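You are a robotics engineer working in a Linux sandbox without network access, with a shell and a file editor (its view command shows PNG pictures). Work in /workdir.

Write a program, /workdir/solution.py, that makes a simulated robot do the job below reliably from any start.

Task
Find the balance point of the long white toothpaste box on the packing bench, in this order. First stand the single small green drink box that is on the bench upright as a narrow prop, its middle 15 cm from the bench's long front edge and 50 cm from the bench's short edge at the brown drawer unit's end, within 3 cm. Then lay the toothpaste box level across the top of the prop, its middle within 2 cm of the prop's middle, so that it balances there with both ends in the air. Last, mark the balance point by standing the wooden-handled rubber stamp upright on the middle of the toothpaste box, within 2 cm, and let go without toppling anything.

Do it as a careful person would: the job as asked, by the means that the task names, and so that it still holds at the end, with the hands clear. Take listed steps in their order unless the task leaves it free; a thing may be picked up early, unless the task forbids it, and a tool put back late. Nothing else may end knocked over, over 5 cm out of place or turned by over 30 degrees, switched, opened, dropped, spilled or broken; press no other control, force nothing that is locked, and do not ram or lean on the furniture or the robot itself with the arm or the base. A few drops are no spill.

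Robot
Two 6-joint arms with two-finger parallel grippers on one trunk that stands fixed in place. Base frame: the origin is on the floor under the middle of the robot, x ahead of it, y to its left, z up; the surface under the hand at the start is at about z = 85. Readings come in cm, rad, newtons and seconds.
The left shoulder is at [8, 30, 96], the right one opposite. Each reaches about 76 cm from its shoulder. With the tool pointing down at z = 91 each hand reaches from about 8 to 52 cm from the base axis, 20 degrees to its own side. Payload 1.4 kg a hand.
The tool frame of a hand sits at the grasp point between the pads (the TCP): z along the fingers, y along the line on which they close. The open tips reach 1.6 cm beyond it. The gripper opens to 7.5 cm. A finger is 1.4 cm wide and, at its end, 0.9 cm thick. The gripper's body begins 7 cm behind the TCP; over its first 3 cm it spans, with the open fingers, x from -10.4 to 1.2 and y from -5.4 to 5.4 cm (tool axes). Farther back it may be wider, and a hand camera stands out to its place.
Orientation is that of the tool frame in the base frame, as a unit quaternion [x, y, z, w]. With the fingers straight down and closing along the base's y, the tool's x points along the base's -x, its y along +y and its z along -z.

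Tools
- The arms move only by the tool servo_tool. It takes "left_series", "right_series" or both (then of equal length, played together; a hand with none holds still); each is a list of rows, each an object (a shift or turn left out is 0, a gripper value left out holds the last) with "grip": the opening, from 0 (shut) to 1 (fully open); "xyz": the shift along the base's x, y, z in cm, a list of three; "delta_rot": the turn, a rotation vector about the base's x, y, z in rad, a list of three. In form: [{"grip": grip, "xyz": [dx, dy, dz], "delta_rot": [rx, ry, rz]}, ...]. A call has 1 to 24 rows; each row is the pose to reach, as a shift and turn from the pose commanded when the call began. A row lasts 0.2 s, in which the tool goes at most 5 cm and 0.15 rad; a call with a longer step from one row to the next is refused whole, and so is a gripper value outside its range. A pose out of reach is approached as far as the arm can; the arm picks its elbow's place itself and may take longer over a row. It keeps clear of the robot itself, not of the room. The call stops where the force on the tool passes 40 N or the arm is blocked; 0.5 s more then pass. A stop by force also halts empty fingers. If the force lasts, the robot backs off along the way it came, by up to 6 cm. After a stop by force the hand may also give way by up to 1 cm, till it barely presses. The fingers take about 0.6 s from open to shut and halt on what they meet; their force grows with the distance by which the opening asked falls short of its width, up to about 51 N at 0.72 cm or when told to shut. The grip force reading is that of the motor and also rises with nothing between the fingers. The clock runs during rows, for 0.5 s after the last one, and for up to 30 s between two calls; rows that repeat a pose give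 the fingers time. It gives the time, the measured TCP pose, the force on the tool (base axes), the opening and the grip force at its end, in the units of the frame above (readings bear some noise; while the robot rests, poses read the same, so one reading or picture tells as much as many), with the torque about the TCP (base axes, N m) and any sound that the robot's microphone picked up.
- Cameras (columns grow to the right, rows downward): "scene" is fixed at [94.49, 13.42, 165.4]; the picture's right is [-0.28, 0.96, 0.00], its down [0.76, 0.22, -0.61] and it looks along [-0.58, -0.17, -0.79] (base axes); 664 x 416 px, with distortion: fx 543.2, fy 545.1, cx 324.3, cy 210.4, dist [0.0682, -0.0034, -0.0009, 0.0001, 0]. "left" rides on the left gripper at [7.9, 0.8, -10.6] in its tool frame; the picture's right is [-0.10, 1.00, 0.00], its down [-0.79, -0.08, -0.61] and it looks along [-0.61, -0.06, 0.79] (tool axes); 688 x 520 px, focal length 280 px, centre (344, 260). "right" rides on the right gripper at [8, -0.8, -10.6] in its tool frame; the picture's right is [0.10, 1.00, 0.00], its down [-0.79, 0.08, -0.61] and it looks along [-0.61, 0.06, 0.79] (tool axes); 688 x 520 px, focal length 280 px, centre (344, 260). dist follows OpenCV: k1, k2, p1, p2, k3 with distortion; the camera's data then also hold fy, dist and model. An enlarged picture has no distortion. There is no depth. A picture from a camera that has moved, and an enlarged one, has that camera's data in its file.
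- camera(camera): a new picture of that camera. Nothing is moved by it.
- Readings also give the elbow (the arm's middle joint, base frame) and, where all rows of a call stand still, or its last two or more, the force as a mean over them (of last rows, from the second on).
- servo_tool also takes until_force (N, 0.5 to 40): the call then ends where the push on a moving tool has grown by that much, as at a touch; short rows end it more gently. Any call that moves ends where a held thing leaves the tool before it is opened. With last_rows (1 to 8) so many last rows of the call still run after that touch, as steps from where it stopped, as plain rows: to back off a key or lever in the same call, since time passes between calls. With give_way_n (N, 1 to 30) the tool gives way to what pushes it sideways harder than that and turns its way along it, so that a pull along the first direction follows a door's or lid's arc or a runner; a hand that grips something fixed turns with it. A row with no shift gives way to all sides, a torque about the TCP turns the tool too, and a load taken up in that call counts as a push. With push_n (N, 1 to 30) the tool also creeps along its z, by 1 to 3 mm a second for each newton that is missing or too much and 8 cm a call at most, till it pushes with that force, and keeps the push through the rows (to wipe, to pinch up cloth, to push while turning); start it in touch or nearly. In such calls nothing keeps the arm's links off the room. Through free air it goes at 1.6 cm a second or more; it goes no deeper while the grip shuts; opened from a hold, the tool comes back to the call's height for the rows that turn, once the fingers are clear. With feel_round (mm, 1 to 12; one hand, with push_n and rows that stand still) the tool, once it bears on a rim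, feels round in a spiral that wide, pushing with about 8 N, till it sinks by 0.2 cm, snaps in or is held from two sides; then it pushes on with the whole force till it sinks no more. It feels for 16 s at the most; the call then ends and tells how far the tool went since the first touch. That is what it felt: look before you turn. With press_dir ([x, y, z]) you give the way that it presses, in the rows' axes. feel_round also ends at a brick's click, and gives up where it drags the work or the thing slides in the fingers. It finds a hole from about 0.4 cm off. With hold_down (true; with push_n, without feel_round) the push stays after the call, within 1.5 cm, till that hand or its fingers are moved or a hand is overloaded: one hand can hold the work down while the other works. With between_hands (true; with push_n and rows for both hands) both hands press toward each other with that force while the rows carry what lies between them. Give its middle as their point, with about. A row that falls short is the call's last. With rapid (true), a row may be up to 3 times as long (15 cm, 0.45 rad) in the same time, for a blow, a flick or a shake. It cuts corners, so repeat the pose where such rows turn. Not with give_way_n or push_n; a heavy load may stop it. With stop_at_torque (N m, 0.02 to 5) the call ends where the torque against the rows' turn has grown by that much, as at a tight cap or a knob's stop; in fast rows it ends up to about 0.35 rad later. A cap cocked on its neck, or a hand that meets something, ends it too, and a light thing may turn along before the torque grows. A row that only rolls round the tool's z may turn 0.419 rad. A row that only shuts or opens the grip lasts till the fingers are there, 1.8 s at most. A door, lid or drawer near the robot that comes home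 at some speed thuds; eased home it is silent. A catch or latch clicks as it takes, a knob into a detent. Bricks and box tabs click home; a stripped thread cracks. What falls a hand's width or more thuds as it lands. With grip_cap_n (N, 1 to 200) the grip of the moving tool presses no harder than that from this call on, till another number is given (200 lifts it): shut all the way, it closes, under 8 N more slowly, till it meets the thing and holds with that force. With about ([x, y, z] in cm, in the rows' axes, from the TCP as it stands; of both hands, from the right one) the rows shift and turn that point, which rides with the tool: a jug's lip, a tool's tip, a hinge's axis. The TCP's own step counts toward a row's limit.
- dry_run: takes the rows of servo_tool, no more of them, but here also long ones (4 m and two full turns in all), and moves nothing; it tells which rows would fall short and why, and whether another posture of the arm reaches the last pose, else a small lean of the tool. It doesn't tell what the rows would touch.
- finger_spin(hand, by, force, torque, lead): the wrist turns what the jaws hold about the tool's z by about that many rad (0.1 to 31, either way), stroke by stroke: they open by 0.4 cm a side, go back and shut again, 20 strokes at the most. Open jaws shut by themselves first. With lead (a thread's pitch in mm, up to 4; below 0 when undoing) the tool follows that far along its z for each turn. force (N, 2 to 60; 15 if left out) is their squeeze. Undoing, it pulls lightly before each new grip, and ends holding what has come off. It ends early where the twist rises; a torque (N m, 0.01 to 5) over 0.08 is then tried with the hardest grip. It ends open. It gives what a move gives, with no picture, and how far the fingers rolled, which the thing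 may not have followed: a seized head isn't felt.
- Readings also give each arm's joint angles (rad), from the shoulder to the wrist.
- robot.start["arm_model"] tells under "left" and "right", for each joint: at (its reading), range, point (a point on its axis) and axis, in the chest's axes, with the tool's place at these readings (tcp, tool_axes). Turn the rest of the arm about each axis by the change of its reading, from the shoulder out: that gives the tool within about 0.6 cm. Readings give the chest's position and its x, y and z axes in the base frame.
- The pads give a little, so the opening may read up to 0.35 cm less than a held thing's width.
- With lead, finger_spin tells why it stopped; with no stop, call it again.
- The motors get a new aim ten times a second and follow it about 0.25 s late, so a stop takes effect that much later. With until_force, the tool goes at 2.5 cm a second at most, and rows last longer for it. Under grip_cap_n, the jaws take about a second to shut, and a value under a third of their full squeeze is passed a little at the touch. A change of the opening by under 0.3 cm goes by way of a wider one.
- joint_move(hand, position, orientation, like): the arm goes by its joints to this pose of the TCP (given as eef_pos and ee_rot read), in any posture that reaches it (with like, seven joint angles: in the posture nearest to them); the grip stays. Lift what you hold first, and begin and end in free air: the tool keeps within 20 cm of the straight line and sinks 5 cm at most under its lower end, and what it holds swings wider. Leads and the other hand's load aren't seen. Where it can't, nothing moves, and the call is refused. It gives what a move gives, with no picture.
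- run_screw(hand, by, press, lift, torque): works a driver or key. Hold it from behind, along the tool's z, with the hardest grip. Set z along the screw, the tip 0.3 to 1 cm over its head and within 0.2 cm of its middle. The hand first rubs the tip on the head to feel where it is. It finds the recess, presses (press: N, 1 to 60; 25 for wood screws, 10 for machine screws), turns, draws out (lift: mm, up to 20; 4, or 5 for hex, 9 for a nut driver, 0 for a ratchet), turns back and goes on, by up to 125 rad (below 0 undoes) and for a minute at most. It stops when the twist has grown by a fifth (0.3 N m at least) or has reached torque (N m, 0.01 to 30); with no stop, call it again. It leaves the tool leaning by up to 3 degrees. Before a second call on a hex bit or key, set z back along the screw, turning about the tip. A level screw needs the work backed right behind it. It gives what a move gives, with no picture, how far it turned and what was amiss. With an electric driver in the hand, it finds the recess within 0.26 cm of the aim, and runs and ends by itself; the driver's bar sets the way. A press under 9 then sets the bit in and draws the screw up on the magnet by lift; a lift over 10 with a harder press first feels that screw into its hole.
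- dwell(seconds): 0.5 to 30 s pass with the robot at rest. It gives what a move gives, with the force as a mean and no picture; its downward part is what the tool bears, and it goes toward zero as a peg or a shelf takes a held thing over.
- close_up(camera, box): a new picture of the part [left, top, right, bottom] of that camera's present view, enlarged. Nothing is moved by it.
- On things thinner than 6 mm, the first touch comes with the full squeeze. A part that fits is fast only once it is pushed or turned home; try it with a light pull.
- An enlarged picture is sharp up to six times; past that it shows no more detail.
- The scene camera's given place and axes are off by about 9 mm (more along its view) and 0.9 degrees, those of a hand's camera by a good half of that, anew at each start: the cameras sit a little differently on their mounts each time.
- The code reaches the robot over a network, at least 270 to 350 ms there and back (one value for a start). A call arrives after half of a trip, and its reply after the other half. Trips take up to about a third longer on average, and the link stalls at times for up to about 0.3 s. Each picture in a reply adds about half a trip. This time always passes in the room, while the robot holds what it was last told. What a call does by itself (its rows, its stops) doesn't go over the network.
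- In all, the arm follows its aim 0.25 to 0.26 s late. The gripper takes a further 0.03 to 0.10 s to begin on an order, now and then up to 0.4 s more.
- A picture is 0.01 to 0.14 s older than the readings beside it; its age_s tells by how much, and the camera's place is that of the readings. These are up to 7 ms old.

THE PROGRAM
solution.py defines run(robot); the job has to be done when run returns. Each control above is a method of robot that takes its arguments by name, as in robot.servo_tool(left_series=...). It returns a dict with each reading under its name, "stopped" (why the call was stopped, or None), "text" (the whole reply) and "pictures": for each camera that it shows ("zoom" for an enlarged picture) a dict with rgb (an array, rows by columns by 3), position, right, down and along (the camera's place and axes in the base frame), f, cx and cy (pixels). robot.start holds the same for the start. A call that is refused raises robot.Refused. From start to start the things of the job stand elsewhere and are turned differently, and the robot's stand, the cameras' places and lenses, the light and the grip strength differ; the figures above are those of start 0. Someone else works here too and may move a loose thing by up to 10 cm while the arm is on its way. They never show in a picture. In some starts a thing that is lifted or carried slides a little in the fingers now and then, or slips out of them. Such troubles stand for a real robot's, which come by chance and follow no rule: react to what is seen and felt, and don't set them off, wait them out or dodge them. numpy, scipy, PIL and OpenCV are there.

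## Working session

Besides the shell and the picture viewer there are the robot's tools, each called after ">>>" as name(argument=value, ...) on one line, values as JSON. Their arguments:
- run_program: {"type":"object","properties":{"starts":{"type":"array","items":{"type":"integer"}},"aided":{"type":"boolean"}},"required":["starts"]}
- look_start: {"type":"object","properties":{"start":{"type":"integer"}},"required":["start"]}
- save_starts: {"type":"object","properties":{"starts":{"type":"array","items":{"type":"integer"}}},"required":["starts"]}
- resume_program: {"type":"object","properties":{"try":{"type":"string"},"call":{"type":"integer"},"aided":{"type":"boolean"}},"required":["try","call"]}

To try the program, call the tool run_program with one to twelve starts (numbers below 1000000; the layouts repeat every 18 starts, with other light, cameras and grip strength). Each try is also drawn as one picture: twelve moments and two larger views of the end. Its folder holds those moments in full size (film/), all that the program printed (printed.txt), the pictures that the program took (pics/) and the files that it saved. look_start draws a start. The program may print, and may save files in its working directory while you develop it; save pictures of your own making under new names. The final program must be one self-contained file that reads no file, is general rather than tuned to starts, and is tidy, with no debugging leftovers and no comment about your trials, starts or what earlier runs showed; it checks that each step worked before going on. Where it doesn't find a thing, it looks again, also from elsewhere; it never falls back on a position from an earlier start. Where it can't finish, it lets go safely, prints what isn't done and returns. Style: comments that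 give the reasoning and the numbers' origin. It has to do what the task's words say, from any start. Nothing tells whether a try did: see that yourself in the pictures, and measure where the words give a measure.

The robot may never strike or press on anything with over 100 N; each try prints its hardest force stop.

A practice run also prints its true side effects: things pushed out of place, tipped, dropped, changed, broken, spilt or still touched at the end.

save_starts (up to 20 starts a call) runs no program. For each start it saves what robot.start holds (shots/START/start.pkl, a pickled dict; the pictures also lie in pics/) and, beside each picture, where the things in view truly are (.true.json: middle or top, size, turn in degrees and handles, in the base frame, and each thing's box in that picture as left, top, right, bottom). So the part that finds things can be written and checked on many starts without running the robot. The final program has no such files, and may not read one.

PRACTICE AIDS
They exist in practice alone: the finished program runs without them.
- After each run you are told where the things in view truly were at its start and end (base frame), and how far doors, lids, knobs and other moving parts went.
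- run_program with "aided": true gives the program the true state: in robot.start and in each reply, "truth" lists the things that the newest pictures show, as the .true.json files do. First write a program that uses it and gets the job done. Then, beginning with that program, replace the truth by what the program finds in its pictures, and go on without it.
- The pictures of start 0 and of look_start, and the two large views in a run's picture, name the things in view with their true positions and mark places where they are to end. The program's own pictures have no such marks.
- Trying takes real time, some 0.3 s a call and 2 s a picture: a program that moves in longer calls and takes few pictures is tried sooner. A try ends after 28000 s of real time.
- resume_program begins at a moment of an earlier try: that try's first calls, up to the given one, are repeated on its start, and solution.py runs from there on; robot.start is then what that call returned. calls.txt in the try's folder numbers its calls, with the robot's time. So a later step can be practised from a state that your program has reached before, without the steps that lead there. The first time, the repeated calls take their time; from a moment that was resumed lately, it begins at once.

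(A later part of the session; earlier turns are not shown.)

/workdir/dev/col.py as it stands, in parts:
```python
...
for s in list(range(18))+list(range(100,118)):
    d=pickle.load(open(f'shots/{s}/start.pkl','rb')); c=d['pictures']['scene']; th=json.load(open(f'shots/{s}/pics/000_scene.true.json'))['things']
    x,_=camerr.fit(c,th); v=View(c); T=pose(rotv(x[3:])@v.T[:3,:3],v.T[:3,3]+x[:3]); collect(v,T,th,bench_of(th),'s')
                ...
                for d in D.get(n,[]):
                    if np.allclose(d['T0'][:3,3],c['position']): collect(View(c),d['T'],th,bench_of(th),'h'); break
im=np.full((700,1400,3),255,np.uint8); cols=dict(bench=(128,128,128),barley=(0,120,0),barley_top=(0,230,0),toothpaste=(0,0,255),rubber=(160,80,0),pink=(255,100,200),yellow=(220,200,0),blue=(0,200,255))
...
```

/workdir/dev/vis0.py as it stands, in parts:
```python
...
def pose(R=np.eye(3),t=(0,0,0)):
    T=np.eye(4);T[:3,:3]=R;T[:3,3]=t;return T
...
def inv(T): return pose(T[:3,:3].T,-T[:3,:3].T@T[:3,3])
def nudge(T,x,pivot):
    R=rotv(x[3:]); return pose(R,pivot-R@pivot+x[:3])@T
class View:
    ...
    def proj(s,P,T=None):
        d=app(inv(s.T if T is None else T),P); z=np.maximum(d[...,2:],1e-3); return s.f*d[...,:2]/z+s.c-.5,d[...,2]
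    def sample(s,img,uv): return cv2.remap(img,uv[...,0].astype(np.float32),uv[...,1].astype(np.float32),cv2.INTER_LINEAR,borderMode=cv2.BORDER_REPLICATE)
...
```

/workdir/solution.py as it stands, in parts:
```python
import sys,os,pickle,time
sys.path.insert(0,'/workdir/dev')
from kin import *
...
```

View /workdir/view/a.png

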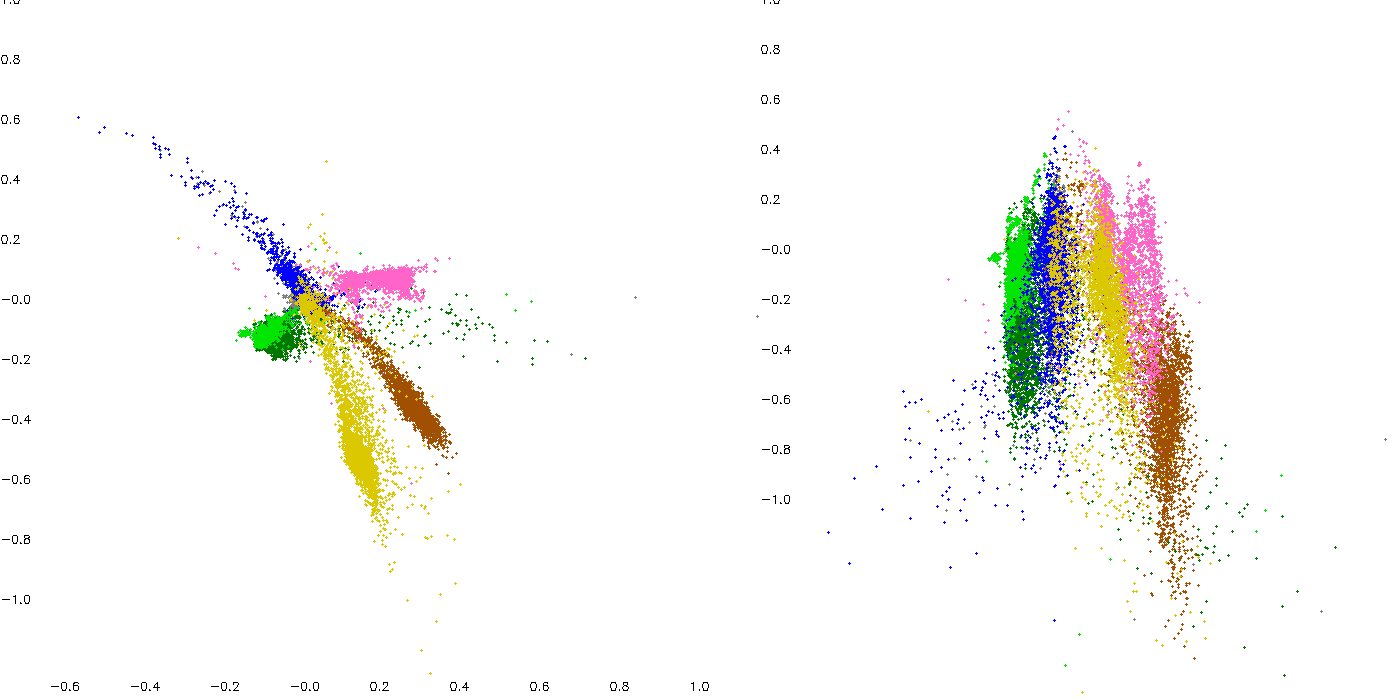

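```bash
cd /workdir; cat > dev/fing.py <<'E'
from vis0 import *
import pickle,glob
from scipy.optimize import least_squares
np.set_printoptions(precision=2,suppress=True,linewidth=200)
V=[]
for s in list(range(18))+list(range(100,118)):
    d=pickle.load(open(f'shots/{s}/start.pkl','rb'))
    for h in('left','right'):
        v=View(d['pictures'][h]); Tt=pose(Rot.from_quat(d[h+'_ee_rot']).as_matrix(),d[h+'_eef_pos']); v.T=inv(Tt)@v.T
        v.T[:3,3]=[7.93,.77 if h=='left' else -.77,-10.62]
        v.L=np.ascontiguousarray(v.F[...,0]); v.w=d[h+'_gripper_width']; v.h=h; v.s=s; V.append(v)
# polyline: inner back edge, tip, outer edge ; y measured from the pad face
poly=np.array([(-4.5,0,-2.9),(-1.0,0,.8),(-.15,0.03,1.6),(.15,.3,1.6),(.6,.75,-1.2),(.9,1.2,-4.0),(1.2,1.65,-6.7)],float)
def pts(poly,w,n=(14,5,2,10,10,10)):
    P=[];D=[]
    for s in(-1,1):
        for a,b,k in zip(poly[:-1],poly[1:],n):
            u=(np.arange(k)+.5)/k; p=a+u[:,None]*(b-a); p[:,1]=s*(p[:,1]+w/2); P.append(p); D.append(np.tile((b-a)*[1,s,1]*s,(k,1)))
    return np.vstack(P),np.vstack(D)
def meas(v,T,w):
    P,D=pts(poly,v.w); uv=v.proj(P,T)[0]; t=v.proj(P+.01*D,T)[0]-uv; t/=np.linalg.norm(t,axis=1)[:,None]; n=np.c_[t[:,1],-t[:,0]]
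    s=np.arange(-w-1,w+1.1,.25); L=v.sample(np.exp(v.L),uv[:,None]+s[None,:,None]*n[:,None]); g=(L[:,4:]-L[:,:-4])*SG; s=s[2:-2]
    k=g.argmax(1); return uv+s[k][:,None]*n,n,np.clip(g.max(1)/8,0,1)
SG=1
for v in V:
    P,D=pts(poly,v.w); uv=v.proj(P)[0]; t=v.proj(P+.01*D)[0]-uv; t/=np.linalg.norm(t,axis=1)[:,None]; n=np.c_[t[:,1],-t[:,0]]
    G=np.array(list(itertools.product(np.arange(-2,2.1,.2),np.arange(-1.4,1.5,.2),np.arange(-2,2.1,.2))))
    U=v.proj(P[None]-G[:,None])[0]; sc=np.clip(v.sample(v.L,U+5*n)-v.sample(v.L,U-5*n),-.1,.4).mean(1); v.x=np.r_[G[sc.argmax()],0,0,0]; v.sc=sc.max()
print([round(float(v.sc),2) for v in V[:8]])
cam=lambda v,x: nudge(v.T,x,v.T[:3,3])
for it,w in enumerate([10,8,6,5,4,3,3]):
    for v in V:
        v.m=meas(v,cam(v,v.x),w); P,_=pts(poly,v.w)
        f=lambda x: np.r_[((v.proj(P,cam(v,x))[0]-v.m[0])*v.m[1]).sum(1)*v.m[2]/1.5,x/np.r_[[.5]*3,[.008]*3]]
        r=least_squares(f,v.x,loss='soft_l1'); v.x=r.x; v.rms=np.median(np.abs(r.fun[:-6]))*1.5
    mean=np.mean([v.x*([1,1,1,1,1,1] if v.h=='left' else [1,-1,1,-1,1,-1]) for v in V],0)
    for v in V: v.x=v.x-mean*([1,1,1,1,1,1] if v.h=='left' else [1,-1,1,-1,1,-1])
    p0=poly.copy()
    def g(p):
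        p=p.reshape(-1,3); return np.r_[np.concatenate([((v.proj(pts(p,v.w)[0],cam(v,v.x))[0]-v.m[0])*v.m[1]).sum(1)*v.m[2] for v in V])/8,(p-p0).ravel()*6,p[:2,1]*100]
    poly=least_squares(g,poly.ravel(),loss='soft_l1',f_scale=.2).x.reshape(-1,3); print(it,mean[:3],np.degrees(mean[3:]),np.median([v.rms for v in V]))
print(poly); X=np.array([v.x for v in V]); print('sd',X.std(0)[:3],np.degrees(X.std(0)[3:]),'max',np.abs(X).max(0)[:3],'worst rms',max(v.rms for v in V))
for v in V:
    if v.s in(0,1,2,8,12): print(v.s,v.h,v.x[:3],np.degrees(v.x[3:]))
ims=[]
for v in V[:6]:
    im=cv2.resize(v.rgb,None,fx=2,fy=2)
    for p in v.proj(pts(poly,v.w)[0],cam(v,v.x))[0]: cv2.circle(im,(int(2*p[0]+1),int(2*p[1]+1)),1,(0,255,0),-1)
    ims.append(im[380:800,200:1250])
cv2.imwrite('view/a.png',np.vstack([np.hstack(ims[:2]),np.hstack(ims[4:6])])[...,::-1])
E
python3 dev/fing.py
```

```text
[0.37, 0.38, 0.37, 0.39, 0.36, 0.38, 0.38, 0.39]
0 [-0.6  -0.05 -0.46] [-0.36  2.32  0.01] 1.3644333508807853
1 [ 0.09 -0.03  0.13] [-0.21 -0.69 -0.  ] 0.33505644834102466
2 [ 0.01 -0.01  0.02] [-0.11 -0.08  0.04] 0.29016015954418994
3 [ 0. -0.  0.] [-0.08 -0.01  0.04] 0.18206382019037884
4 [ 0.  0. -0.] [-0.07 -0.01  0.04] 0.15564090169163308
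5 [ 0.  0. -0.] [-0.06 -0.02  0.04] 0.16045927651660152
6 [ 0.  0. -0.] [-0.05 -0.01  0.03] 0.16360436083461705
[[-3.77 -0.   -3.1 ]
 [-0.99 -0.02  0.92]
 [ 0.48 -0.1   1.35]
 [ 0.81  0.14  1.33]
 [ 0.88  0.6  -1.54]
 [ 0.94  1.4  -3.58]
 [ 1.    2.03 -5.28]]
sd [0.43 0.26 0.5 ] [0.29 0.24 0.18] max [0.97 0.86 1.06] worst rms 0.21728482619589562
0 left [ 0.13 -0.09 -1.06] [ 0.51  0.1  -0.26]
0 right [ 0.32 -0.11 -0.61] [-0.   -0.2   0.13]
1 left [-0.19 -0.47  0.22] [ 0.27 -0.22  0.01]
1 right [0.12 0.03 0.11] [ 0.15 -0.06  0.08]
2 left [-0.59 -0.44  0.78] [ 0.06 -0.05  0.23]
2 right [ 0.5  -0.15 -0.85] [-0.35 -0.25  0.05]
8 left [0.22 0.13 0.42] [ 0.01  0.17 -0.15]
8 right [ 0.02  0.   -0.41] [ 0.16 -0.54 -0.11]
12 left [ 0.68  0.18 -0.59] [-0.33 -0.18  0.01]
12 right [-0.34 -0.47 -0.12] [ 0.62  0.1  -0.21]
```

View /workdir/view/a.png

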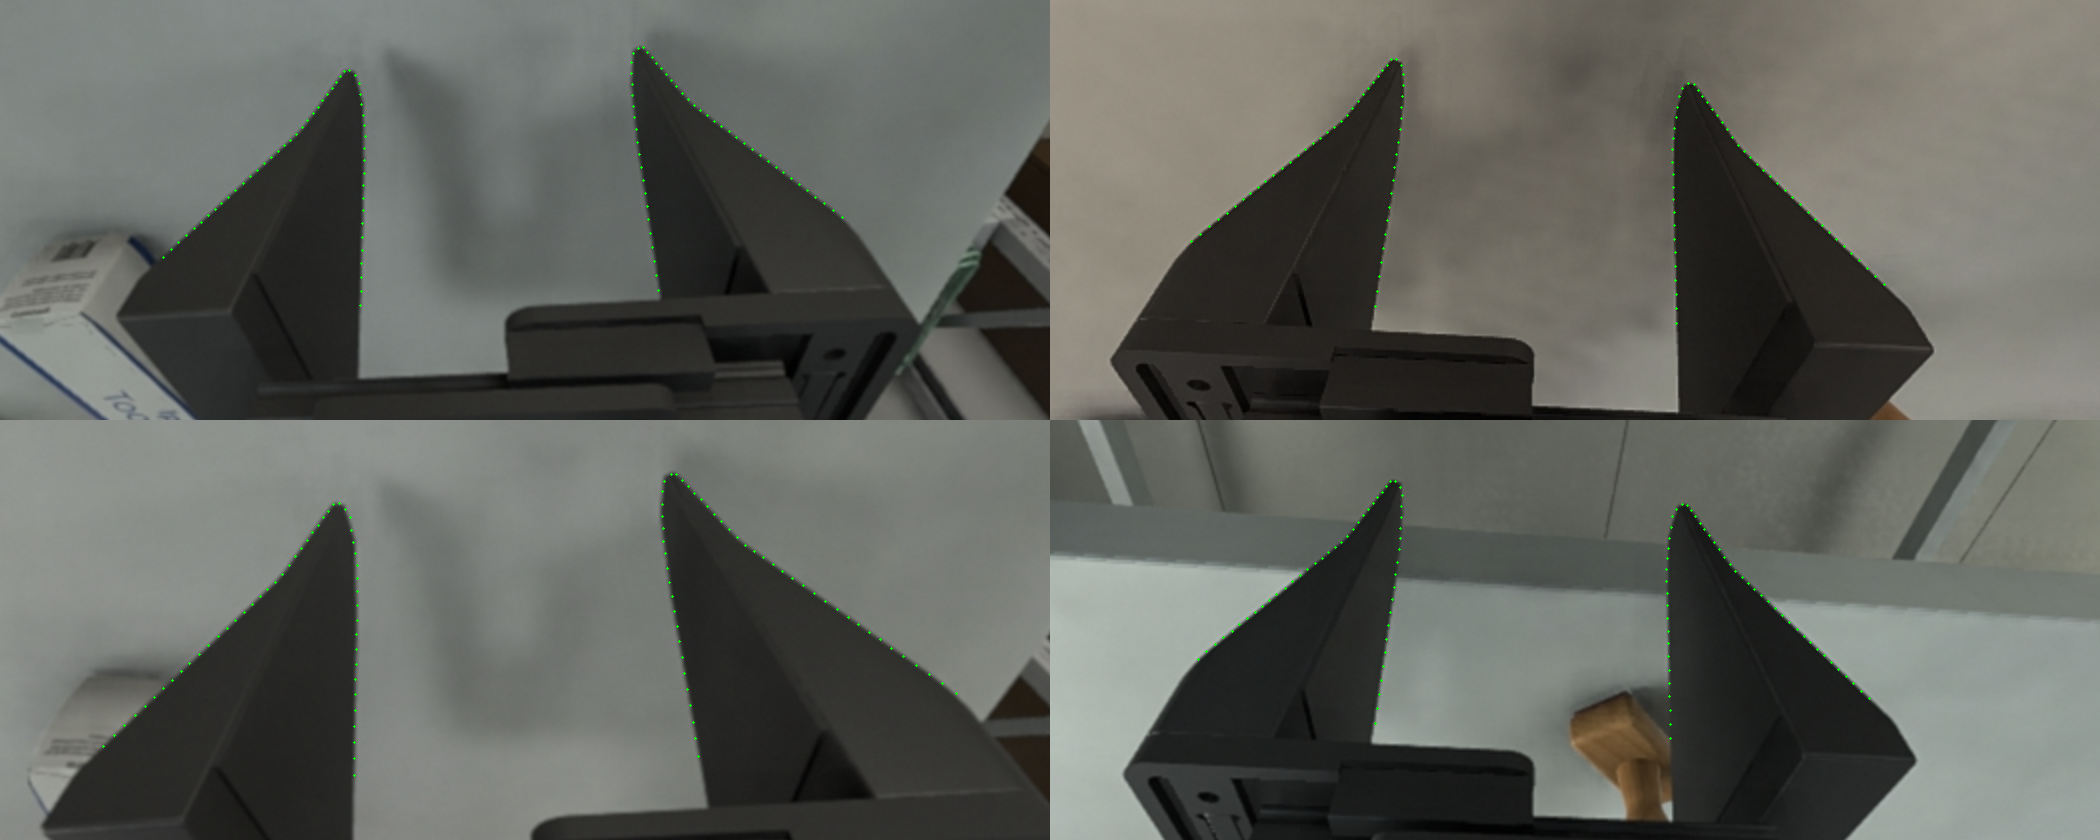

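```bash
mkdir -p /workdir/src && cd /workdir && cat > src/a_base.py <<'E'
"""Stand the drink box as a prop, balance the toothpaste box on it, stand the stamp on top.

Units are cm and rad; a pose is a 4 x 4 matrix in the base frame unless its name says otherwise.

The arms' readings and the cameras' given places are off by more than the job allows, so all that
is seen goes into one least-squares estimate (World): outlines of known size are fitted to the
pictures, and the things' poses, the scene camera's error and the arms' joint offsets are solved
together. The job itself is a loop: look, take the first step that does not hold yet, plan it, do it.
"""
import itertools
from collections import namedtuple

import cv2
import numpy as np
from scipy.spatial import ConvexHull

BENCH_Z = 85.0                      # the surface under the hands, from the robot's description
FROM_FRONT, FROM_END = 15.0, 50.0   # the prop's place, from the task
OPEN = 7.5                          # the gripper's full opening
HANDS = ("left", "right")
X, Y, Z = np.eye(3)
DEG = np.pi / 180


# ---------------------------------------------------------------------------------- geometry

def rotation(vector):
    return cv2.Rodrigues(np.asarray(vector, float))[0]


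def rotvec(matrix):
    return cv2.Rodrigues(np.ascontiguousarray(matrix))[0].ravel()


def unit(v):
    return v / (np.linalg.norm(v, axis=-1, keepdims=True) + 1e-12)


def wrap(angle):
    return (angle + np.pi) % (2 * np.pi) - np.pi


def ramp(value, low, high):
    return np.clip((value - low) / (high - low), 0, 1)


def grid(*axes):
    return np.array(list(itertools.product(*axes)), float)


def span(half, step):
    """Evenly spaced values from -half to half, zero among them."""
    return step * np.arange(-int(half / step + 1e-6), int(half / step + 1e-6) + 1)


def pose(turn=np.eye(3), place=(0, 0, 0)):
    T = np.eye(4)
    T[:3, :3], T[:3, 3] = turn, place
    return T


def inverse(T):
    return pose(T[:3, :3].T, -T[:3, :3].T @ T[:3, 3])


def apply(T, points):
    return np.asarray(points) @ T[:3, :3].T + T[:3, 3]


def nudge(T, shift=(0, 0, 0), turn=(0, 0, 0)):
    """T shifted, and turned about its own origin; both in base axes."""
    return pose(rotation(turn) @ T[:3, :3], T[:3, 3] + shift)


def twists_about(point):
    """Maps a small (shift, turn about point) to the same motion as (shift, turn about the origin)."""
    M = np.eye(6)
    M[:3, 3:] = np.cross(point, np.eye(3)).T
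    return M


def lean(T):
    """Angle of a pose's z axis from the vertical."""
    return np.arccos(np.clip(T[2, 2], -1, 1))


def aside(a, b):
    """Horizontal distance between two poses."""
    return np.linalg.norm(a[:2, 3] - b[:2, 3])


def tool_pose(point, heading, tilt):
    """The fingers close along a level line and point `tilt` from straight down toward `heading`."""
    return pose(rotation(heading * Z) @ rotation(-tilt * Y) @ np.diag([-1.0, 1.0, -1.0]), point)


class Solid:
    """A convex body: its corners, and planes [n, d] with n . p + d <= 0 inside."""

    def __init__(self, corners, planes=None):
        self.corners = np.asarray(corners, float)
        self.planes = np.unique(ConvexHull(corners).equations.round(6), axis=0) if planes is None else planes

    @staticmethod
    def box(size, middle=(0, 0, 0)):
        half, normals = np.divide(size, 2), np.vstack([np.eye(3), -np.eye(3)])
        corners = grid(*[(-h, h) for h in half]) + middle
        return Solid(corners, np.c_[normals, -np.tile(half, 2) - normals @ np.asarray(middle, float)])

    @staticmethod
    def bar(a, b, width):
        along = unit(b - a)
        across = unit(np.cross(along, Z + 0.01 * X))
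        frame = pose(np.c_[along, across, np.cross(along, across)], (a + b) / 2)
        return Solid.box((np.linalg.norm(b - a) + width, width, width)).at(frame)

    def at(self, T):
        return Solid(apply(T, self.corners), self.planes @ inverse(T))

    def skin(self, step=1.5):
        """Points about `step` apart all over the surface."""
        points = []
        for triangle in self.corners[ConvexHull(self.corners).simplices]:
            n = int(np.linalg.norm(triangle - np.roll(triangle, 1, 0), axis=1).max() / step * 2) + 1
            points += [np.array([i, j, n - i - j]) @ triangle / n for i in range(n + 1) for j in range(n + 1 - i)]
        points = np.vstack([self.corners, points])
        return np.vstack([self.corners, points[np.unique((points / step).round(), axis=0, return_index=True)[1]]])

    def entry(self, eye, rays):
        """How many ray lengths from the eye each ray enters the solid; infinite where it misses."""
        slope = rays @ self.planes[:, :3].T
        crossing = -(self.planes[:, :3] @ eye + self.planes[:, 3]) / np.where(abs(slope) < 1e-9, 1e-9, slope)
        enter = np.where(slope <= -1e-9, crossing, -np.inf).max(-1)
        leave = np.where(slope > -1e-9, crossing, np.inf).min(-1)
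        return np.where((enter < leave) & (leave > 0), enter, np.inf)


def distance(points, solids):
    """A lower bound of each point's distance to the nearest solid; below zero inside one."""
    if not solids:
        return np.full(len(points), np.inf)
    planes = np.vstack([solid.planes for solid in solids])
    firsts = np.cumsum([0] + [len(solid.planes) for solid in solids[:-1]])
    return np.maximum.reduceat(planes[:, :3] @ points.T + planes[:, 3:], firsts).min(0)


class Unknown:
    """Numbers to be estimated, expected near zero with the spread `sigma`."""

    def __init__(self, sigma):
        self.sigma = np.array(sigma, float)
        self.x = np.zeros(len(self.sigma))


class Node(Unknown):
    """An estimated pose: a first guess, and an unknown shift and turn from it."""

    def __init__(self, guess, sigma):
        super().__init__(sigma)
        self.guess = guess

    def pose(self):
        return nudge(self.guess, self.x[:3], self.x[3:])

    def motions(self):
        """Each unknown that the pose hangs on, with the motion that it gives to the pose."""
        return [(self, twists_about(self.guess[:3, 3] + self.x[:3]))]


def spread(sideways, up, tilt, yaw):
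    return [sideways, sideways, up, tilt * DEG, tilt * DEG, yaw * DEG]

E
cat > src/b_kinds.py <<'E'

# ------------------------------------------------------------------------ what things look like

# What an eye should see of a thing, in the thing's frame: points on its edges with the edges' directions;
# the outward direction where the thing's own colour ends at that edge (else zero); and points that
# should (inside) and should not (outside) have that colour.
Marks = namedtuple("Marks", "points along outward inside outside")


def box_marks(size, eye, step, middle=np.zeros(3)):
    """Edge points of a box with their directions and, on its silhouette, outward directions."""
    half, eye = np.divide(size, 2), eye - middle
    rows = []
    for a, signs in itertools.product(range(3), itertools.product((-1, 1), repeat=2)):
        others = [k for k in range(3) if k != a]
        faces_seen = np.sum(signs * eye[others] > half[others])
        if faces_seen:
            # The edges are rounded by 1 to 2 mm, so they show slightly inside the box, and not at its corners.
            points = np.zeros((max(3, int(size[a] / step)), 3))
            points[:, a] = np.linspace(-1, 1, len(points)) * (half[a] - 0.35)
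            points[:, others] = signs * (half[others] - 0.05)
            along = np.tile(np.eye(3)[a], (len(points), 1))
            outward = unit(np.cross(along, points - eye))
            outward *= np.sign(outward[:, others] @ signs)[:, None] * (faces_seen == 1)
            rows.append(np.hstack([points + middle, along, outward]))
    return np.hsplit(np.vstack(rows), 3) if rows else [np.zeros((0, 3))] * 3


def face_points(size, eye, shares, middle=np.zeros(3), axes=range(3)):
    """Points on the faces that the eye sees; `shares` gives their places along each axis, from -1 to 1."""
    half, eye = np.divide(size, 2), eye - middle
    faces = [grid(*[[np.sign(eye[a])] if k == a else shares[k] for k in range(3)]) * half + middle
             for a in axes if abs(eye[a]) - half[a] > 0.12 * np.linalg.norm(eye)]
    return np.vstack(faces) if faces else np.zeros((0, 3))


class Carton:
    """A box of one colour, standing on its x-y face.

    Colours are given as hue (direction, degrees) and chroma (length) of (log R/G, log B/G) relative to the
    bench's grey, which cancels each camera's brightness and colour cast. `hue` is (middle, half width) and
    `chroma` the range over which the colour goes from doubtful to certain, both read off the cameras' pictures.
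    """
    period, yaw_step = np.pi, 9 * DEG   # it looks alike after half a turn; steps move a corner by about 0.5 cm
    colour_reach = 0.0                  # how far from an inside point its colour may lie

    def __init__(self, name, size, hue, chroma):
        self.name, self.size, self.hue, self.chroma = name, np.array(size), hue, chroma
        self.solids = self.body()
        self.skin = np.vstack([solid.skin() for solid in self.solids])

    def body(self):
        return [Solid.box(self.size)]

    def rests(self):
        """The turns, apart from yaw, in which it can rest on a level surface; the proper one first."""
        return [np.eye(3), rotation(np.pi / 2 * Y), rotation(np.pi / 2 * Y) @ rotation(np.pi / 2 * Z)]

    def drop(self, turn):
        """How far the lowest point lies below the middle."""
        return -(self.skin @ turn[2, :3]).min()

    def likeness(self, colour):
        a, b = colour[..., 1], colour[..., 2]
        off_hue = abs(wrap(np.arctan2(b, a) - self.hue[0] * DEG)) / DEG
        return ramp(np.hypot(a, b), *self.chroma) * ramp(-off_hue, -1.5 * self.hue[1], -self.hue[1])

    def marks(self, eye):
        points, along, outward = box_marks(self.size, eye, 0.5)
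        inside = face_points(self.size, eye, [(-0.7, 0, 0.7), (-0.7, 0, 0.7), np.linspace(-0.88, 0.88, 6)])
        return Marks(points, along, outward, inside, (points + 0.7 * outward)[outward.any(1)][::2])


class StripedCarton(Carton):
    """A long white box, told from the pale bench by the blue stripes along its four long edges."""
    yaw_step, colour_reach = 3 * DEG, 0.3

    def rests(self):
        return [np.eye(3), rotation(np.pi / 2 * X)]

    def marks(self, eye):
        points, along, outward = box_marks(self.size, eye, 0.6)
        ends = box_marks(self.size, eye, 0.3)
        long, short = along[:, 0] > 0, ends[1][:, 0] == 0
        rim = long & outward.any(1)     # between two faces that are both seen the stripes hide the edge
        beyond = np.vstack([np.c_[np.full(long.sum(), x), points[long, 1:]][::8] for x in (-10.2, 10.2)])
        white = face_points(self.size, eye, [(-0.9, -0.7, 0.7, 0.9), (0,), (0,)], axes=(1, 2))
        return Marks(np.vstack([points[rim], ends[0][short]]), np.vstack([along[rim], ends[1][short]]),
                     np.vstack([outward[rim], 0 * ends[2][short]]), points[long],
                     np.vstack([(points + 0.9 * outward)[rim][::3], beyond, white, white]))


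class Stamp(Carton):
    """A wooden block on a rubber plate, with a turned handle; measured on enlarged side views."""
    yaw_step = 12 * DEG
    BLOCK, BLOCK_MIDDLE = np.array([6.1, 3.1, 1.7]), np.array([0, 0, -2.7])
    HANDLE = np.array([(0.86, -1.85), (0.72, -0.7), (0.69, -0.1), (0.86, 0.5), (1.26, 1.3), (1.49, 2.0), (1.5, 2.5),
                       (1.3, 3.1), (0.8, 3.58), (0.05, 3.88)])     # (radius, height above the stamp's middle)
    KNOB = np.array([0, 0, 2.25])

    def body(self):
        ring = np.array([(np.cos(a), np.sin(a)) for a in np.arange(8) * np.pi / 4])
        neck, knob = [Solid(np.vstack([np.c_[r * ring, np.full(8, z)] for r, z in self.HANDLE[rows]]))
                      for rows in ([0, 2], [2, 5, 7, 9])]
        return [Solid.box((6.2, 3.2, 2.05), (0, 0, -2.875)), neck, knob]

    def rests(self):
        # Upright; on the block's long side, the handle level; on the block's end, tipped till the knob touches.
        return [np.eye(3), rotation(np.pi / 2 * Y) @ rotation(np.pi / 2 * Z), rotation(111 * DEG * Y)]

    def marks(self, eye):
        block = box_marks(self.BLOCK, eye, 0.35, self.BLOCK_MIDDLE)
        rim = block[2].any(1)
        # The handle's silhouette: on each circle of its profile, where the surface normal is square to the view.
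        shares = np.linspace(0, 1, 3, endpoint=False)[:, None, None] + 1 / 6
        r, z = (self.HANDLE[:-1] + shares * np.diff(self.HANDLE, axis=0)).reshape(-1, 2).T
        dr, dz = np.tile(np.diff(self.HANDLE, axis=0), (3, 1)).T
        cosine = (r - dr / dz * (z - eye[2])) / (np.hypot(*eye[:2]) + 1e-6)
        r, z, dr, dz, cosine = [np.tile(v[abs(cosine) < 1], 2) for v in (r, z, dr, dz, cosine)]
        angle = np.arctan2(eye[1], eye[0]) + np.repeat([1, -1], len(r) // 2) * np.arccos(cosine)
        radial = np.c_[np.cos(angle), np.sin(angle), 0 * angle]
        handle, normal = r[:, None] * radial + z[:, None] * Z, unit(dz[:, None] * radial - dr[:, None] * Z)
        points = np.vstack([block[0][rim], handle])
        along = np.vstack([block[1][rim], unit(np.cross(normal, handle - eye))])
        outward = np.vstack([block[2][rim], normal])
        # Wood in front of wood shows no edge: keep the points just beside which the view passes the stamp by.
        free = np.all([np.isinf(s.entry(eye, points + 0.3 * outward - eye)) for s in self.solids[1:]], axis=0)
        free[rim.sum():] &= np.isinf(self.solids[0].entry(eye, (handle + 0.2 * normal - eye)))
        points, along, outward = points[free], along[free], outward[free]
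        knob = self.KNOB + 1.4 * unit(eye - self.KNOB) + grid(*[(-0.6, 0.6)] * 3)
        inside = np.vstack([knob, knob, np.outer([-1.2, -0.4, 0.4, 1.1], Z) + 0.7 * unit(eye * [1, 1, 0]),
                            face_points(self.BLOCK, eye, [(-0.8, -0.4, 0.4, 0.8), (-0.6, 0.6), (0.4,)], self.BLOCK_MIDDLE)])
        return Marks(points, along, outward, inside, (points + 0.6 * outward)[::2])


class OpenFingers:
    """The two open fingers as their own hand's camera sees them, in the tool frame."""
    colour_reach = 0.0
    # One finger's silhouette, traced in hand-camera pictures: back edge, tip, outer edge; y from the pad's face.
    TRACE = np.array([(-3.77, 0, -3.1), (-0.99, -0.02, 0.92), (0.32, -0.02, 1.6), (0.66, 0.22, 1.58),
                      (0.88, 0.6, -1.54), (0.94, 1.4, -3.58), (1.0, 2.03, -5.28)])

    def likeness(self, colour):
        return ramp(-colour[..., 0], 0.3, 0.6)      # the fingers are less than half as bright as the bench

    def marks(self, eye):
        rows = []
        for side, (a, b, n) in itertools.product((-1, 1), zip(self.TRACE, self.TRACE[1:], (12, 6, 3, 8, 6, 4))):
            points = (a + np.outer((np.arange(n) + 0.5) / n, b - a) + OPEN / 2 * Y) * [1, side, 1]
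            along = np.tile(unit((b - a) * [1, side, 1]), (n, 1))
            rows.append(np.hstack([points, along, side * unit(np.cross(along, points - eye))]))
        points, along, outward = np.hsplit(np.vstack(rows), 3)
        return Marks(points, along, outward, points - 0.15 * outward, points + 0.25 * outward)


class BenchEdge:
    """One edge of the bench's top, in a frame at the corner where the front edge meets the short edge."""
    colour_reach = 0.0

    def __init__(self, along, length):
        self.along, self.length = along, length

    def likeness(self, colour):
        return np.zeros(colour.shape[:-1], np.float32)

    def marks(self, eye):
        points = np.outer(np.arange(2, self.length, 0.7), self.along)
        return Marks(points, np.tile(self.along, (len(points), 1)), 0 * points, points[:0], points[:0])


DRINK = Carton("drink box", (5.3, 4.0, 12.5), hue=(-121, 24), chroma=(0.04, 0.09))
PASTE = StripedCarton("toothpaste box", (18.5, 4.2, 3.8), hue=(128, 24), chroma=(0.05, 0.14))
STAMP = Stamp("stamp", (6.2, 3.2, 7.8), hue=(-48, 12), chroma=(0.14, 0.26))
PINK = Carton("pink box", (8.5, 5.8, 10.0), hue=(18, 24), chroma=(0.05, 0.10))  # the nearest of the other goods
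FINGERS = OpenFingers()
# The robot faces the bench's front edge; seen from there, the brown drawer unit stands off the left end.
FRONT_EDGE, END_EDGE = BenchEdge(-Y, 95), BenchEdge(X, 36)

E
cat > src/c_vision.py <<'E'

# ---------------------------------------------------------------------------- fitting to pictures

def read(image, pixels):
    return cv2.remap(image, np.atleast_2d(pixels[..., 0]).astype(np.float32),
                     np.atleast_2d(pixels[..., 1]).astype(np.float32), cv2.INTER_LINEAR,
                     borderMode=cv2.BORDER_REPLICATE).reshape(pixels.shape[:-1] + image.shape[2:])


def given_pose(picture):
    axes = np.c_[picture["right"], picture["down"], picture["along"]]
    return pose(rotation(rotvec(axes)), picture["position"])


class View:
    """One picture, free of distortion. `camera` is the estimate of its pose; `robot` the solids that may hide things."""
    COARSE = 4      # pixels to a cell of the depth map of what hides things

    def __init__(self, picture, camera, robot):
        self.rgb, self.f, self.centre = picture["rgb"], picture["f"], np.array([picture["cx"], picture["cy"]], float)
        if picture.get("dist") is not None:
            ideal = np.array([[self.f, 0, self.centre[0]], [0, self.f, self.centre[1]], [0, 0, 1]])
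            real = ideal.copy()
            real[1, 1] = picture.get("fy", self.f)
            self.rgb = cv2.undistort(self.rgb, real, np.array(picture["dist"], float), None, ideal)
        self.camera, self.robot, self.size = camera, robot, np.array(self.rgb.shape[1::-1])
        log = np.log(cv2.GaussianBlur(self.rgb.astype(np.float32), (0, 0), 0.9) + 6)
        self.colour = np.dstack([log.mean(2), log[..., 0] - log[..., 1], log[..., 2] - log[..., 1]])
        # Shadows change brightness alone, so a change of chroma counts for more as an edge.
        self.contrast = self.colour * np.float32([1, 2.5, 2.5])
        self.grey, self.cache = np.zeros(3, np.float32), {}

    def pixels(self, points):
        """Pixel places of points that are given in the camera's frame."""
        return self.f * points[..., :2] / np.maximum(points[..., 2:], 0.1) + self.centre - 0.5

    def rays(self, pixels):
        return np.concatenate([(pixels + 0.5 - self.centre) / self.f, np.ones(pixels.shape[:-1] + (1,))], -1)

    def cover(self, solids):
        """A coarse map of the depth at which the robot or these solids end the view, with a margin round them."""
        cells = (np.dstack(np.meshgrid(*[np.arange(-(-n // self.COARSE)) for n in self.size])) + 0.5) * self.COARSE
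        rays, depth = self.rays(cells - 0.5), np.full(cells.shape[:2], 1e6, np.float32)
        to_camera = inverse(self.camera.pose())
        for solid in self.robot + solids:
            solid = solid.at(to_camera)
            if solid.corners[:, 2].max() > 0:
                corners = np.clip(self.pixels(solid.corners), 0, self.size) / self.COARSE
                (left, top), (right, bottom) = corners.min(0).astype(int), np.ceil(corners.max(0)).astype(int)
                part = np.s_[top:bottom, left:right]
                depth[part] = np.minimum(depth[part], solid.entry(np.zeros(3), rays[part]))
        return cv2.erode(depth, np.ones((3, 3)))

    def sees(self, points, cover):
        """Which points (camera's frame) lie within the picture and in front of the cover."""
        pixels = self.pixels(points)
        within = (pixels > 3).all(-1) & (pixels < self.size - 4).all(-1) & (points[..., 2] > 1.5)
        cells = (pixels * within[..., None] / self.COARSE).astype(int)
        return within & (points[..., 2] < cover[cells[..., 1], cells[..., 0]] + 0.4)

    def normals(self, points, along):
        tangent = unit(self.pixels(points + 0.02 * along) - self.pixels(points))
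        return tangent[..., ::-1] * [-1, 1]

    def likeness(self, kind, reach=0):
        """For each pixel, how surely the kind's colour lies within `reach` pixels of it."""
        if (kind, reach) not in self.cache:
            image = kind.likeness(self.colour - self.grey).astype(np.float32)
            self.cache[kind, reach] = cv2.dilate(image, np.ones((2 * reach + 1,) * 2))
        return self.cache[kind, reach]

    def edges(self, shrink):
        """For 12 directions of the normal, how surely such an edge lies within about two pixels of the shrunk picture."""
        if shrink not in self.cache:
            small = cv2.resize(self.contrast, None, fx=1 / shrink, fy=1 / shrink, interpolation=cv2.INTER_AREA)
            dx, dy = (cv2.Sobel(small, cv2.CV_32F, *order) / 8 for order in ((1, 0), (0, 1)))
            xx, xy, yy = (dx * dx).sum(2), (dx * dy).sum(2), (dy * dy).sum(2)
            maps = []
            for angle in np.arange(12) * np.pi / 12:
                c, s = np.cos(angle), np.sin(angle)
                across = np.sqrt(abs(c * c * xx + 2 * c * s * xy + s * s * yy))
                strength = np.maximum(across - 2 * np.sqrt(abs(xx + yy - across ** 2)), 0).astype(np.float32)
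                maps.append(cv2.GaussianBlur(cv2.dilate(strength / (strength + 0.03), np.ones((3, 3))), (0, 0), 1))
            self.cache[shrink] = np.array(maps)
        return self.cache[shrink]


def marks_in(view, kind, T):
    """The marks of a thing at pose T, in the camera's frame; and that pose in the camera's frame."""
    relative = inverse(view.camera.pose()) @ T
    marks, turn = kind.marks(inverse(relative)[:3, 3]), relative[:3, :3].T
    return Marks(apply(relative, marks.points), marks.along @ turn, marks.outward @ turn,
                 apply(relative, marks.inside), apply(relative, marks.outside)), relative


def colour_match(view, kind, cover, inside, outside, doubt=0):
    """Mean likeness inside less that outside. `doubt` more points count as misses, to the harm of hidden poses."""
    depth = np.median(inside[..., 2]) if inside.size else 1
    reach = int(np.clip(kind.colour_reach * view.f / max(depth, 1), 0, 12) + 0.5)
    means = []
    for points, image in ((inside, view.likeness(kind, reach)), (outside, view.likeness(kind))):
        seen = view.sees(points, cover)
        values = read(image, view.pixels(points)) if points.size else seen
        means.append((values * seen).sum(-1) / (seen.sum(-1) + doubt + 1e-6))
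    return means[0] - means[1]


def rate(view, kind, marks, cover, moved, shrink):
    """Rough scores of many poses at once; `moved` takes n points to their (poses x n) places."""
    points, maps = moved(marks.points), view.edges(shrink)
    normals = view.normals(marks.points, marks.along)
    direction = np.round(np.arctan2(normals[:, 1], normals[:, 0]) / np.pi * 12).astype(int) % 12
    seen = view.sees(points, cover)
    cells = ((view.pixels(points) + 0.5) * seen[..., None] / shrink).astype(int)
    cells = np.minimum(cells, np.array(maps.shape[:0:-1]) - 1)
    edge = (maps[direction, cells[..., 1], cells[..., 0]] * seen).sum(1) / (seen.sum(1) + 0.25 * seen.shape[1] + 1)
    return edge + colour_match(view, kind, cover, moved(marks.inside), moved(marks.outside), 0.25 * len(marks.inside))


class Sighting:
    """A kind's outline at a node's pose, matched to the nearest edges within `window` cm in one view."""

    def __init__(self, view, kind, node, cover, window):
        self.view, self.kind, self.node = view, kind, node
        marks, relative = marks_in(view, kind, node.pose())
        seen = view.sees(marks.points, cover)
        self.share, self.score = seen.mean() if len(seen) else 0.0, 0.0
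        self.usable = seen.sum() >= 12
        if not self.usable:
            return
        points, outward = marks.points[seen], marks.outward[seen]
        pixels, normals = view.pixels(points), view.normals(points, marks.along[seen])
        per_cm = view.f / points[:, 2]
        # Across each edge point, the step in colour over 1.4 mm (three pixels at least), averaged along the edge.
        offsets = np.outer(window * per_cm + 1.5, np.linspace(-1, 1, 33))
        places = pixels[:, None] + offsets[..., None] * normals[:, None]
        half = (np.maximum(1.5, 0.07 * per_cm)[:, None] * normals)[:, None]
        step = np.mean([read(view.contrast, places + half + k * half[..., ::-1] * [-1, 1])
                        - read(view.contrast, places - half + k * half[..., ::-1] * [-1, 1]) for k in (-1.5, 0, 1.5)], 0)
        step = np.linalg.norm(step, axis=2)
        peak = np.zeros(step.shape, bool)
        peak[:, 1:-1] = (step[:, 1:-1] >= step[:, 2:]) & (step[:, 1:-1] >= step[:, :-2])
        strength = peak * step / (step + 0.07)      # a step of 7 % is about the faintest that stands out of the grain
        # Where the thing's colour should end, an edge counts fully only if it does; that passes over shadows and print.
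        side = np.sign(np.sum((view.pixels(points + 0.02 * outward) - pixels) * normals, 1))[:, None]
        fall = side * (read(view.likeness(kind), places - 1.3 * half) - read(view.likeness(kind), places + 1.3 * half))
        strength *= np.where(side == 0, 1, 0.5 + 0.5 * np.clip(2.5 * fall, -0.5, 1))
        strength *= np.exp(-np.linspace(-1, 1, 33) ** 2)
        best = np.arange(len(points)), strength.argmax(1)
        self.points, self.found, self.normals = apply(inverse(relative), points), places[best], normals
        # An edge is good to 0.7 pixels and 0.6 mm; neighbours err alike, so all count as about 16 independent points.
        self.noise = np.hypot(0.7, 0.06 * per_cm)
        self.weight = strength[best] ** 2 * min(1, 16 / len(points)) / self.noise ** 2
        self.edge = strength[best].mean()
        self.colour = colour_match(view, kind, cover, marks.inside, marks.outside) if len(marks.inside) else self.edge
        self.score = np.sqrt(self.edge * max(self.colour, 0))

    @property
    def good(self):
        return self.score > 0.5 and self.share > 0.3

    def equations(self, leniency):
        """Normal equations for a small motion of the thing (shift, turn about the origin), outliers weighted down."""
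        camera, world = self.view.camera.pose(), apply(self.node.pose(), self.points)
        points = apply(inverse(camera), world)
        miss = np.sum((self.found - self.view.pixels(points)) * self.normals, 1)
        gradient = np.c_[self.normals, -np.sum(self.normals * points[:, :2], 1) / points[:, 2]]
        gradient = gradient * self.view.f / points[:, 2:] @ camera[:3, :3].T
        jacobian = np.hstack([gradient, np.cross(world, gradient)])
        weighted = jacobian.T * self.weight / (1 + (miss / (leniency * self.noise)) ** 2)
        return weighted @ jacobian, weighted @ miss


def solve(sightings, leniencies, only=None):
    """Gauss-Newton steps on the unknowns behind these sightings (or on one of them), one step for each leniency."""
    for leniency in leniencies:
        motions = [s.node.motions() + ([] if only else [(u, -M) for u, M in s.view.camera.motions()]) for s in sightings]
        unknowns = list(dict.fromkeys(u for pairs in motions for u, _ in pairs))
        first = {u: 6 * k for k, u in enumerate(unknowns)}
        sigma, now = np.concatenate([u.sigma for u in unknowns]), np.concatenate([u.x for u in unknowns])
        H, b = np.diag(sigma ** -2), -now / sigma ** 2
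        for sighting, pairs in zip(sightings, motions):
            columns = np.concatenate([first[u] + np.arange(6) for u, _ in pairs])
            M = np.hstack([M for _, M in pairs])
            H6, b6 = sighting.equations(leniency)
            H[np.ix_(columns, columns)] += M.T @ H6 @ M
            b[columns] += M.T @ b6
        for u, change in zip(unknowns, np.linalg.solve(H, b).reshape(-1, 6)):
            u.x = u.x + change


def refine(view, kind, T, sigma, cover):
    """Pull an outline from pose T onto the picture's edges, in ever narrower windows."""
    node = Node(T, sigma)
    for window in (0.7, 0.55, 0.4, 0.3, 0.2):
        sighting = Sighting(view, kind, node, cover, window)
        if not sighting.usable:
            return sighting
        solve([sighting], (12 * window, 6 * window), only=node)
    return Sighting(view, kind, node, cover, 0.15)


def search(view, kind, poses, shifts, sigma, cover, tries=3):
    """Rate each of the poses at each of the shifts, refine the best few, and give the best sighting."""
    in_camera = shifts @ view.camera.pose()[:3, :3]
    depth = max((inverse(view.camera.pose()) @ poses[0])[2, 3], 8)
    shrink = max(1.0, round(0.17 * view.f / depth * 2) / 2)     # about 1.7 mm a pixel, to suit shifts 4 to 5 mm apart
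    rated = []
    for T in poses:
        scores = rate(view, kind, marks_in(view, kind, T)[0], cover, lambda p: p + in_camera[:, None], shrink)
        rated.append((scores.max(), nudge(T, shifts[scores.argmax()])))
    rated.sort(key=lambda pair: -pair[0])
    return max((refine(view, kind, T, sigma, cover) for _, T in rated[:tries]), key=lambda s: s.score * s.share ** 0.25)

E
cat > src/d_arm.py <<'E'

# ------------------------------------------------------------------------------------- the arms

class Arm:
    """Kinematics, shape and state of one arm. Joint vectors are as the motors read them."""
    # N cm per rad, fitted to how far the joints give under a held load.
    STIFFNESS = np.array([8000, 8000, 8000, 1000, 1000, 1000])
    FINGER = [(0.7, 0, 1.6), (0.7, 0.3, 1.6), (0.2, 0, 1.6), (-1, 0, 0.9), (-1, 0.3, 0.9), (1, 2.05, -5.3),
              (-6.5, 0, -7), (-6.5, 2, -7), (1.2, 0, -7), (1.2, 2, -7)]     # round OpenFingers.TRACE, up to the body
    LINK = 9.0      # the links and wrist motors are no thicker than this

    def __init__(self, start, hand):
        model, chest = start["arm_model"][hand], np.array(start["chest position"])
        self.hand, self.side = hand, 1 if hand == "left" else -1
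        self.real = [k for k, axis in enumerate(model["axis"]) if np.any(axis)]    # one entry is a placeholder
        self.zero, self.limits = np.array(model["at"])[self.real], np.array(model["range"])[self.real]
        self.points, self.axes = np.array(model["point"])[self.real] + chest, unit(np.array(model["axis"])[self.real])
        self.tool = pose(rotation(rotvec(np.array(model["tool_axes"]).T)), model["tcp"] + chest)
        # The readings are off by 2 to 6 degrees in all, most of it in the wrist.
        self.offsets = Unknown(np.array([0.8, 1.8, 1.8, 2.5, 2, 2.5]) * DEG)
        self.shot, self.held, self.grasp = None, None, None     # the latest Shot; the held Thing; its pose in the tool
        self.read(start)
        self.command = self.joints.copy()
        self.given_mount = inverse(self.chain(self.joints)[0]) @ given_pose(start["pictures"][hand])
        self.mount = self.given_mount
        self.fingers = [Solid(np.array(self.FINGER) * [1, side, 1]) for side in (-1, 1)]
        # The gripper's body as described, its motor, and the camera with its stalk as the pictures show them.
        self.parts = [Solid.box((11.6, 11.6, 3.5), (-4.6, 0, -8.75)), Solid.box((7, 7, 10), (-4.4, 0, -15.5)),
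                      Solid.box((11.4, 3, 4.4), (4.7, self.mount[1, 3], -11.9))]
        self.finger_skins = [finger.skin() for finger in self.fingers]
        self.part_skin = np.vstack([part.skin(2.0) for part in self.parts])

    def read(self, reply):
        self.joints = np.array(reply[self.hand + "_joint angles"])[self.real]
        self.opening = reply[self.hand + "_gripper_width"]

    def chain(self, angles):
        """The tool's pose, and a point on and the direction of each joint's axis."""
        R, t, points, axes = np.eye(3), np.zeros(3), [], []
        for point, axis, angle in zip(self.points, self.axes, angles - self.zero):
            points.append(R @ point + t)
            axes.append(R @ axis)
            R = R @ rotation(axis * angle)
            t = points[-1] - R @ point
        return pose(R, t) @ self.tool, np.array(points), np.array(axes)

    def pose(self, joints=None):
        """Where the tool truly is at these joint readings (or the present ones), as well as is known."""
        T = self.chain((self.joints if joints is None else joints) + self.offsets.x)[0]
        return nudge(T, self.shot.x[:3], self.shot.x[3:]) if self.shot else T

    def solve(self, T, seed=None, margin=0.12):
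        """Joint readings that bring the tool to T, `margin` within their ranges; None if there are none."""
        if self.shot:
            T = nudge(T, -self.shot.x[:3], -self.shot.x[3:])
        low, high = self.limits[:, 0] + margin, self.limits[:, 1] - margin
        low[2] += 3 * margin    # a nearly straight elbow cannot lift, and a command past the reach is cut short
        joints = (self.zero if seed is None else seed).copy()
        for _ in range(25):
            now, points, axes = self.chain(joints + self.offsets.x)
            error = np.r_[(T[:3, 3] - now[:3, 3]) / 20, rotvec(T[:3, :3] @ now[:3, :3].T)]
            if np.linalg.norm(error) < 5e-4:
                return joints
            J = np.vstack([np.cross(axes, now[:3, 3] - points).T / 20, axes.T])
            change = np.linalg.solve(J.T @ J + 1e-3 * np.eye(6), J.T @ error)
            joints = np.clip(joints + change * min(1, 0.6 / abs(change).max()), low, high)
        return None

    def droop(self, joints, weight):
        """What to add to a command so that the soft joints carry this weight (N) at the fingers."""
        T, points, axes = self.chain(joints)
        return weight * np.cross(axes, T[:3, 3] - points)[:, 2] / self.STIFFNESS

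    def bearing(self, point):
        return np.arctan2(*(point - self.points[0])[1::-1])

    def solids(self, for_own_camera=False):
        T, points = self.pose(), self.chain(self.joints + self.offsets.x)[1]
        hand = [f.at(pose(place=side * self.opening / 2 * Y)) for f, side in zip(self.fingers, (-1, 1))]
        hand = [solid.at(T) for solid in hand + self.parts[:2 if for_own_camera else 3]]
        return hand if for_own_camera else hand + [Solid.bar(a, b, self.LINK) for a, b in zip(points[1:], points[2:])]

    def skin(self, joints, opening):
        """The tool's pose, points on the fingers, points on the rest of the hand, and points along the links' middles."""
        T, points = self.pose(joints), self.chain(joints + self.offsets.x)[1]
        fingers = np.vstack([skin + side * opening / 2 * Y for skin, side in zip(self.finger_skins, (-1, 1))])
        links = np.vstack([np.linspace(a, b, 6) for a, b in zip(points[2:], points[3:])])
        return T, apply(T, fingers), apply(T, self.part_skin), links


class Shot(Unknown):
    """The pose of a hand's camera at one stop of the arm. Its own unknown is what the joint offsets leave over."""

    def __init__(self, arm):
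        # Measured against fitted camera poses: about 2 mm and 0.3 degrees, and twice that under a load.
        super().__init__(np.array(spread(0.2, 0.2, 0.3, 0.3)) * (2 if arm.held else 1))
        self.arm, self.joints, self.mount = arm, arm.joints.copy(), arm.mount

    def pose(self):
        return nudge(self.arm.chain(self.joints + self.arm.offsets.x)[0], self.x[:3], self.x[3:]) @ self.mount

    def motions(self):
        T, points, axes = self.arm.chain(self.joints + self.arm.offsets.x)
        return [(self, twists_about(T[:3, 3])), (self.arm.offsets, np.vstack([np.cross(points, axes).T, axes.T]))]

E
cat > src/e_world.py <<'E'

# --------------------------------------------------------------------------------- what is where

class Thing:
    """A thing on the bench. Its node is None while its place is unknown, and is renewed whenever it may have moved."""

    def __init__(self, kind):
        self.kind, self.node = kind, None

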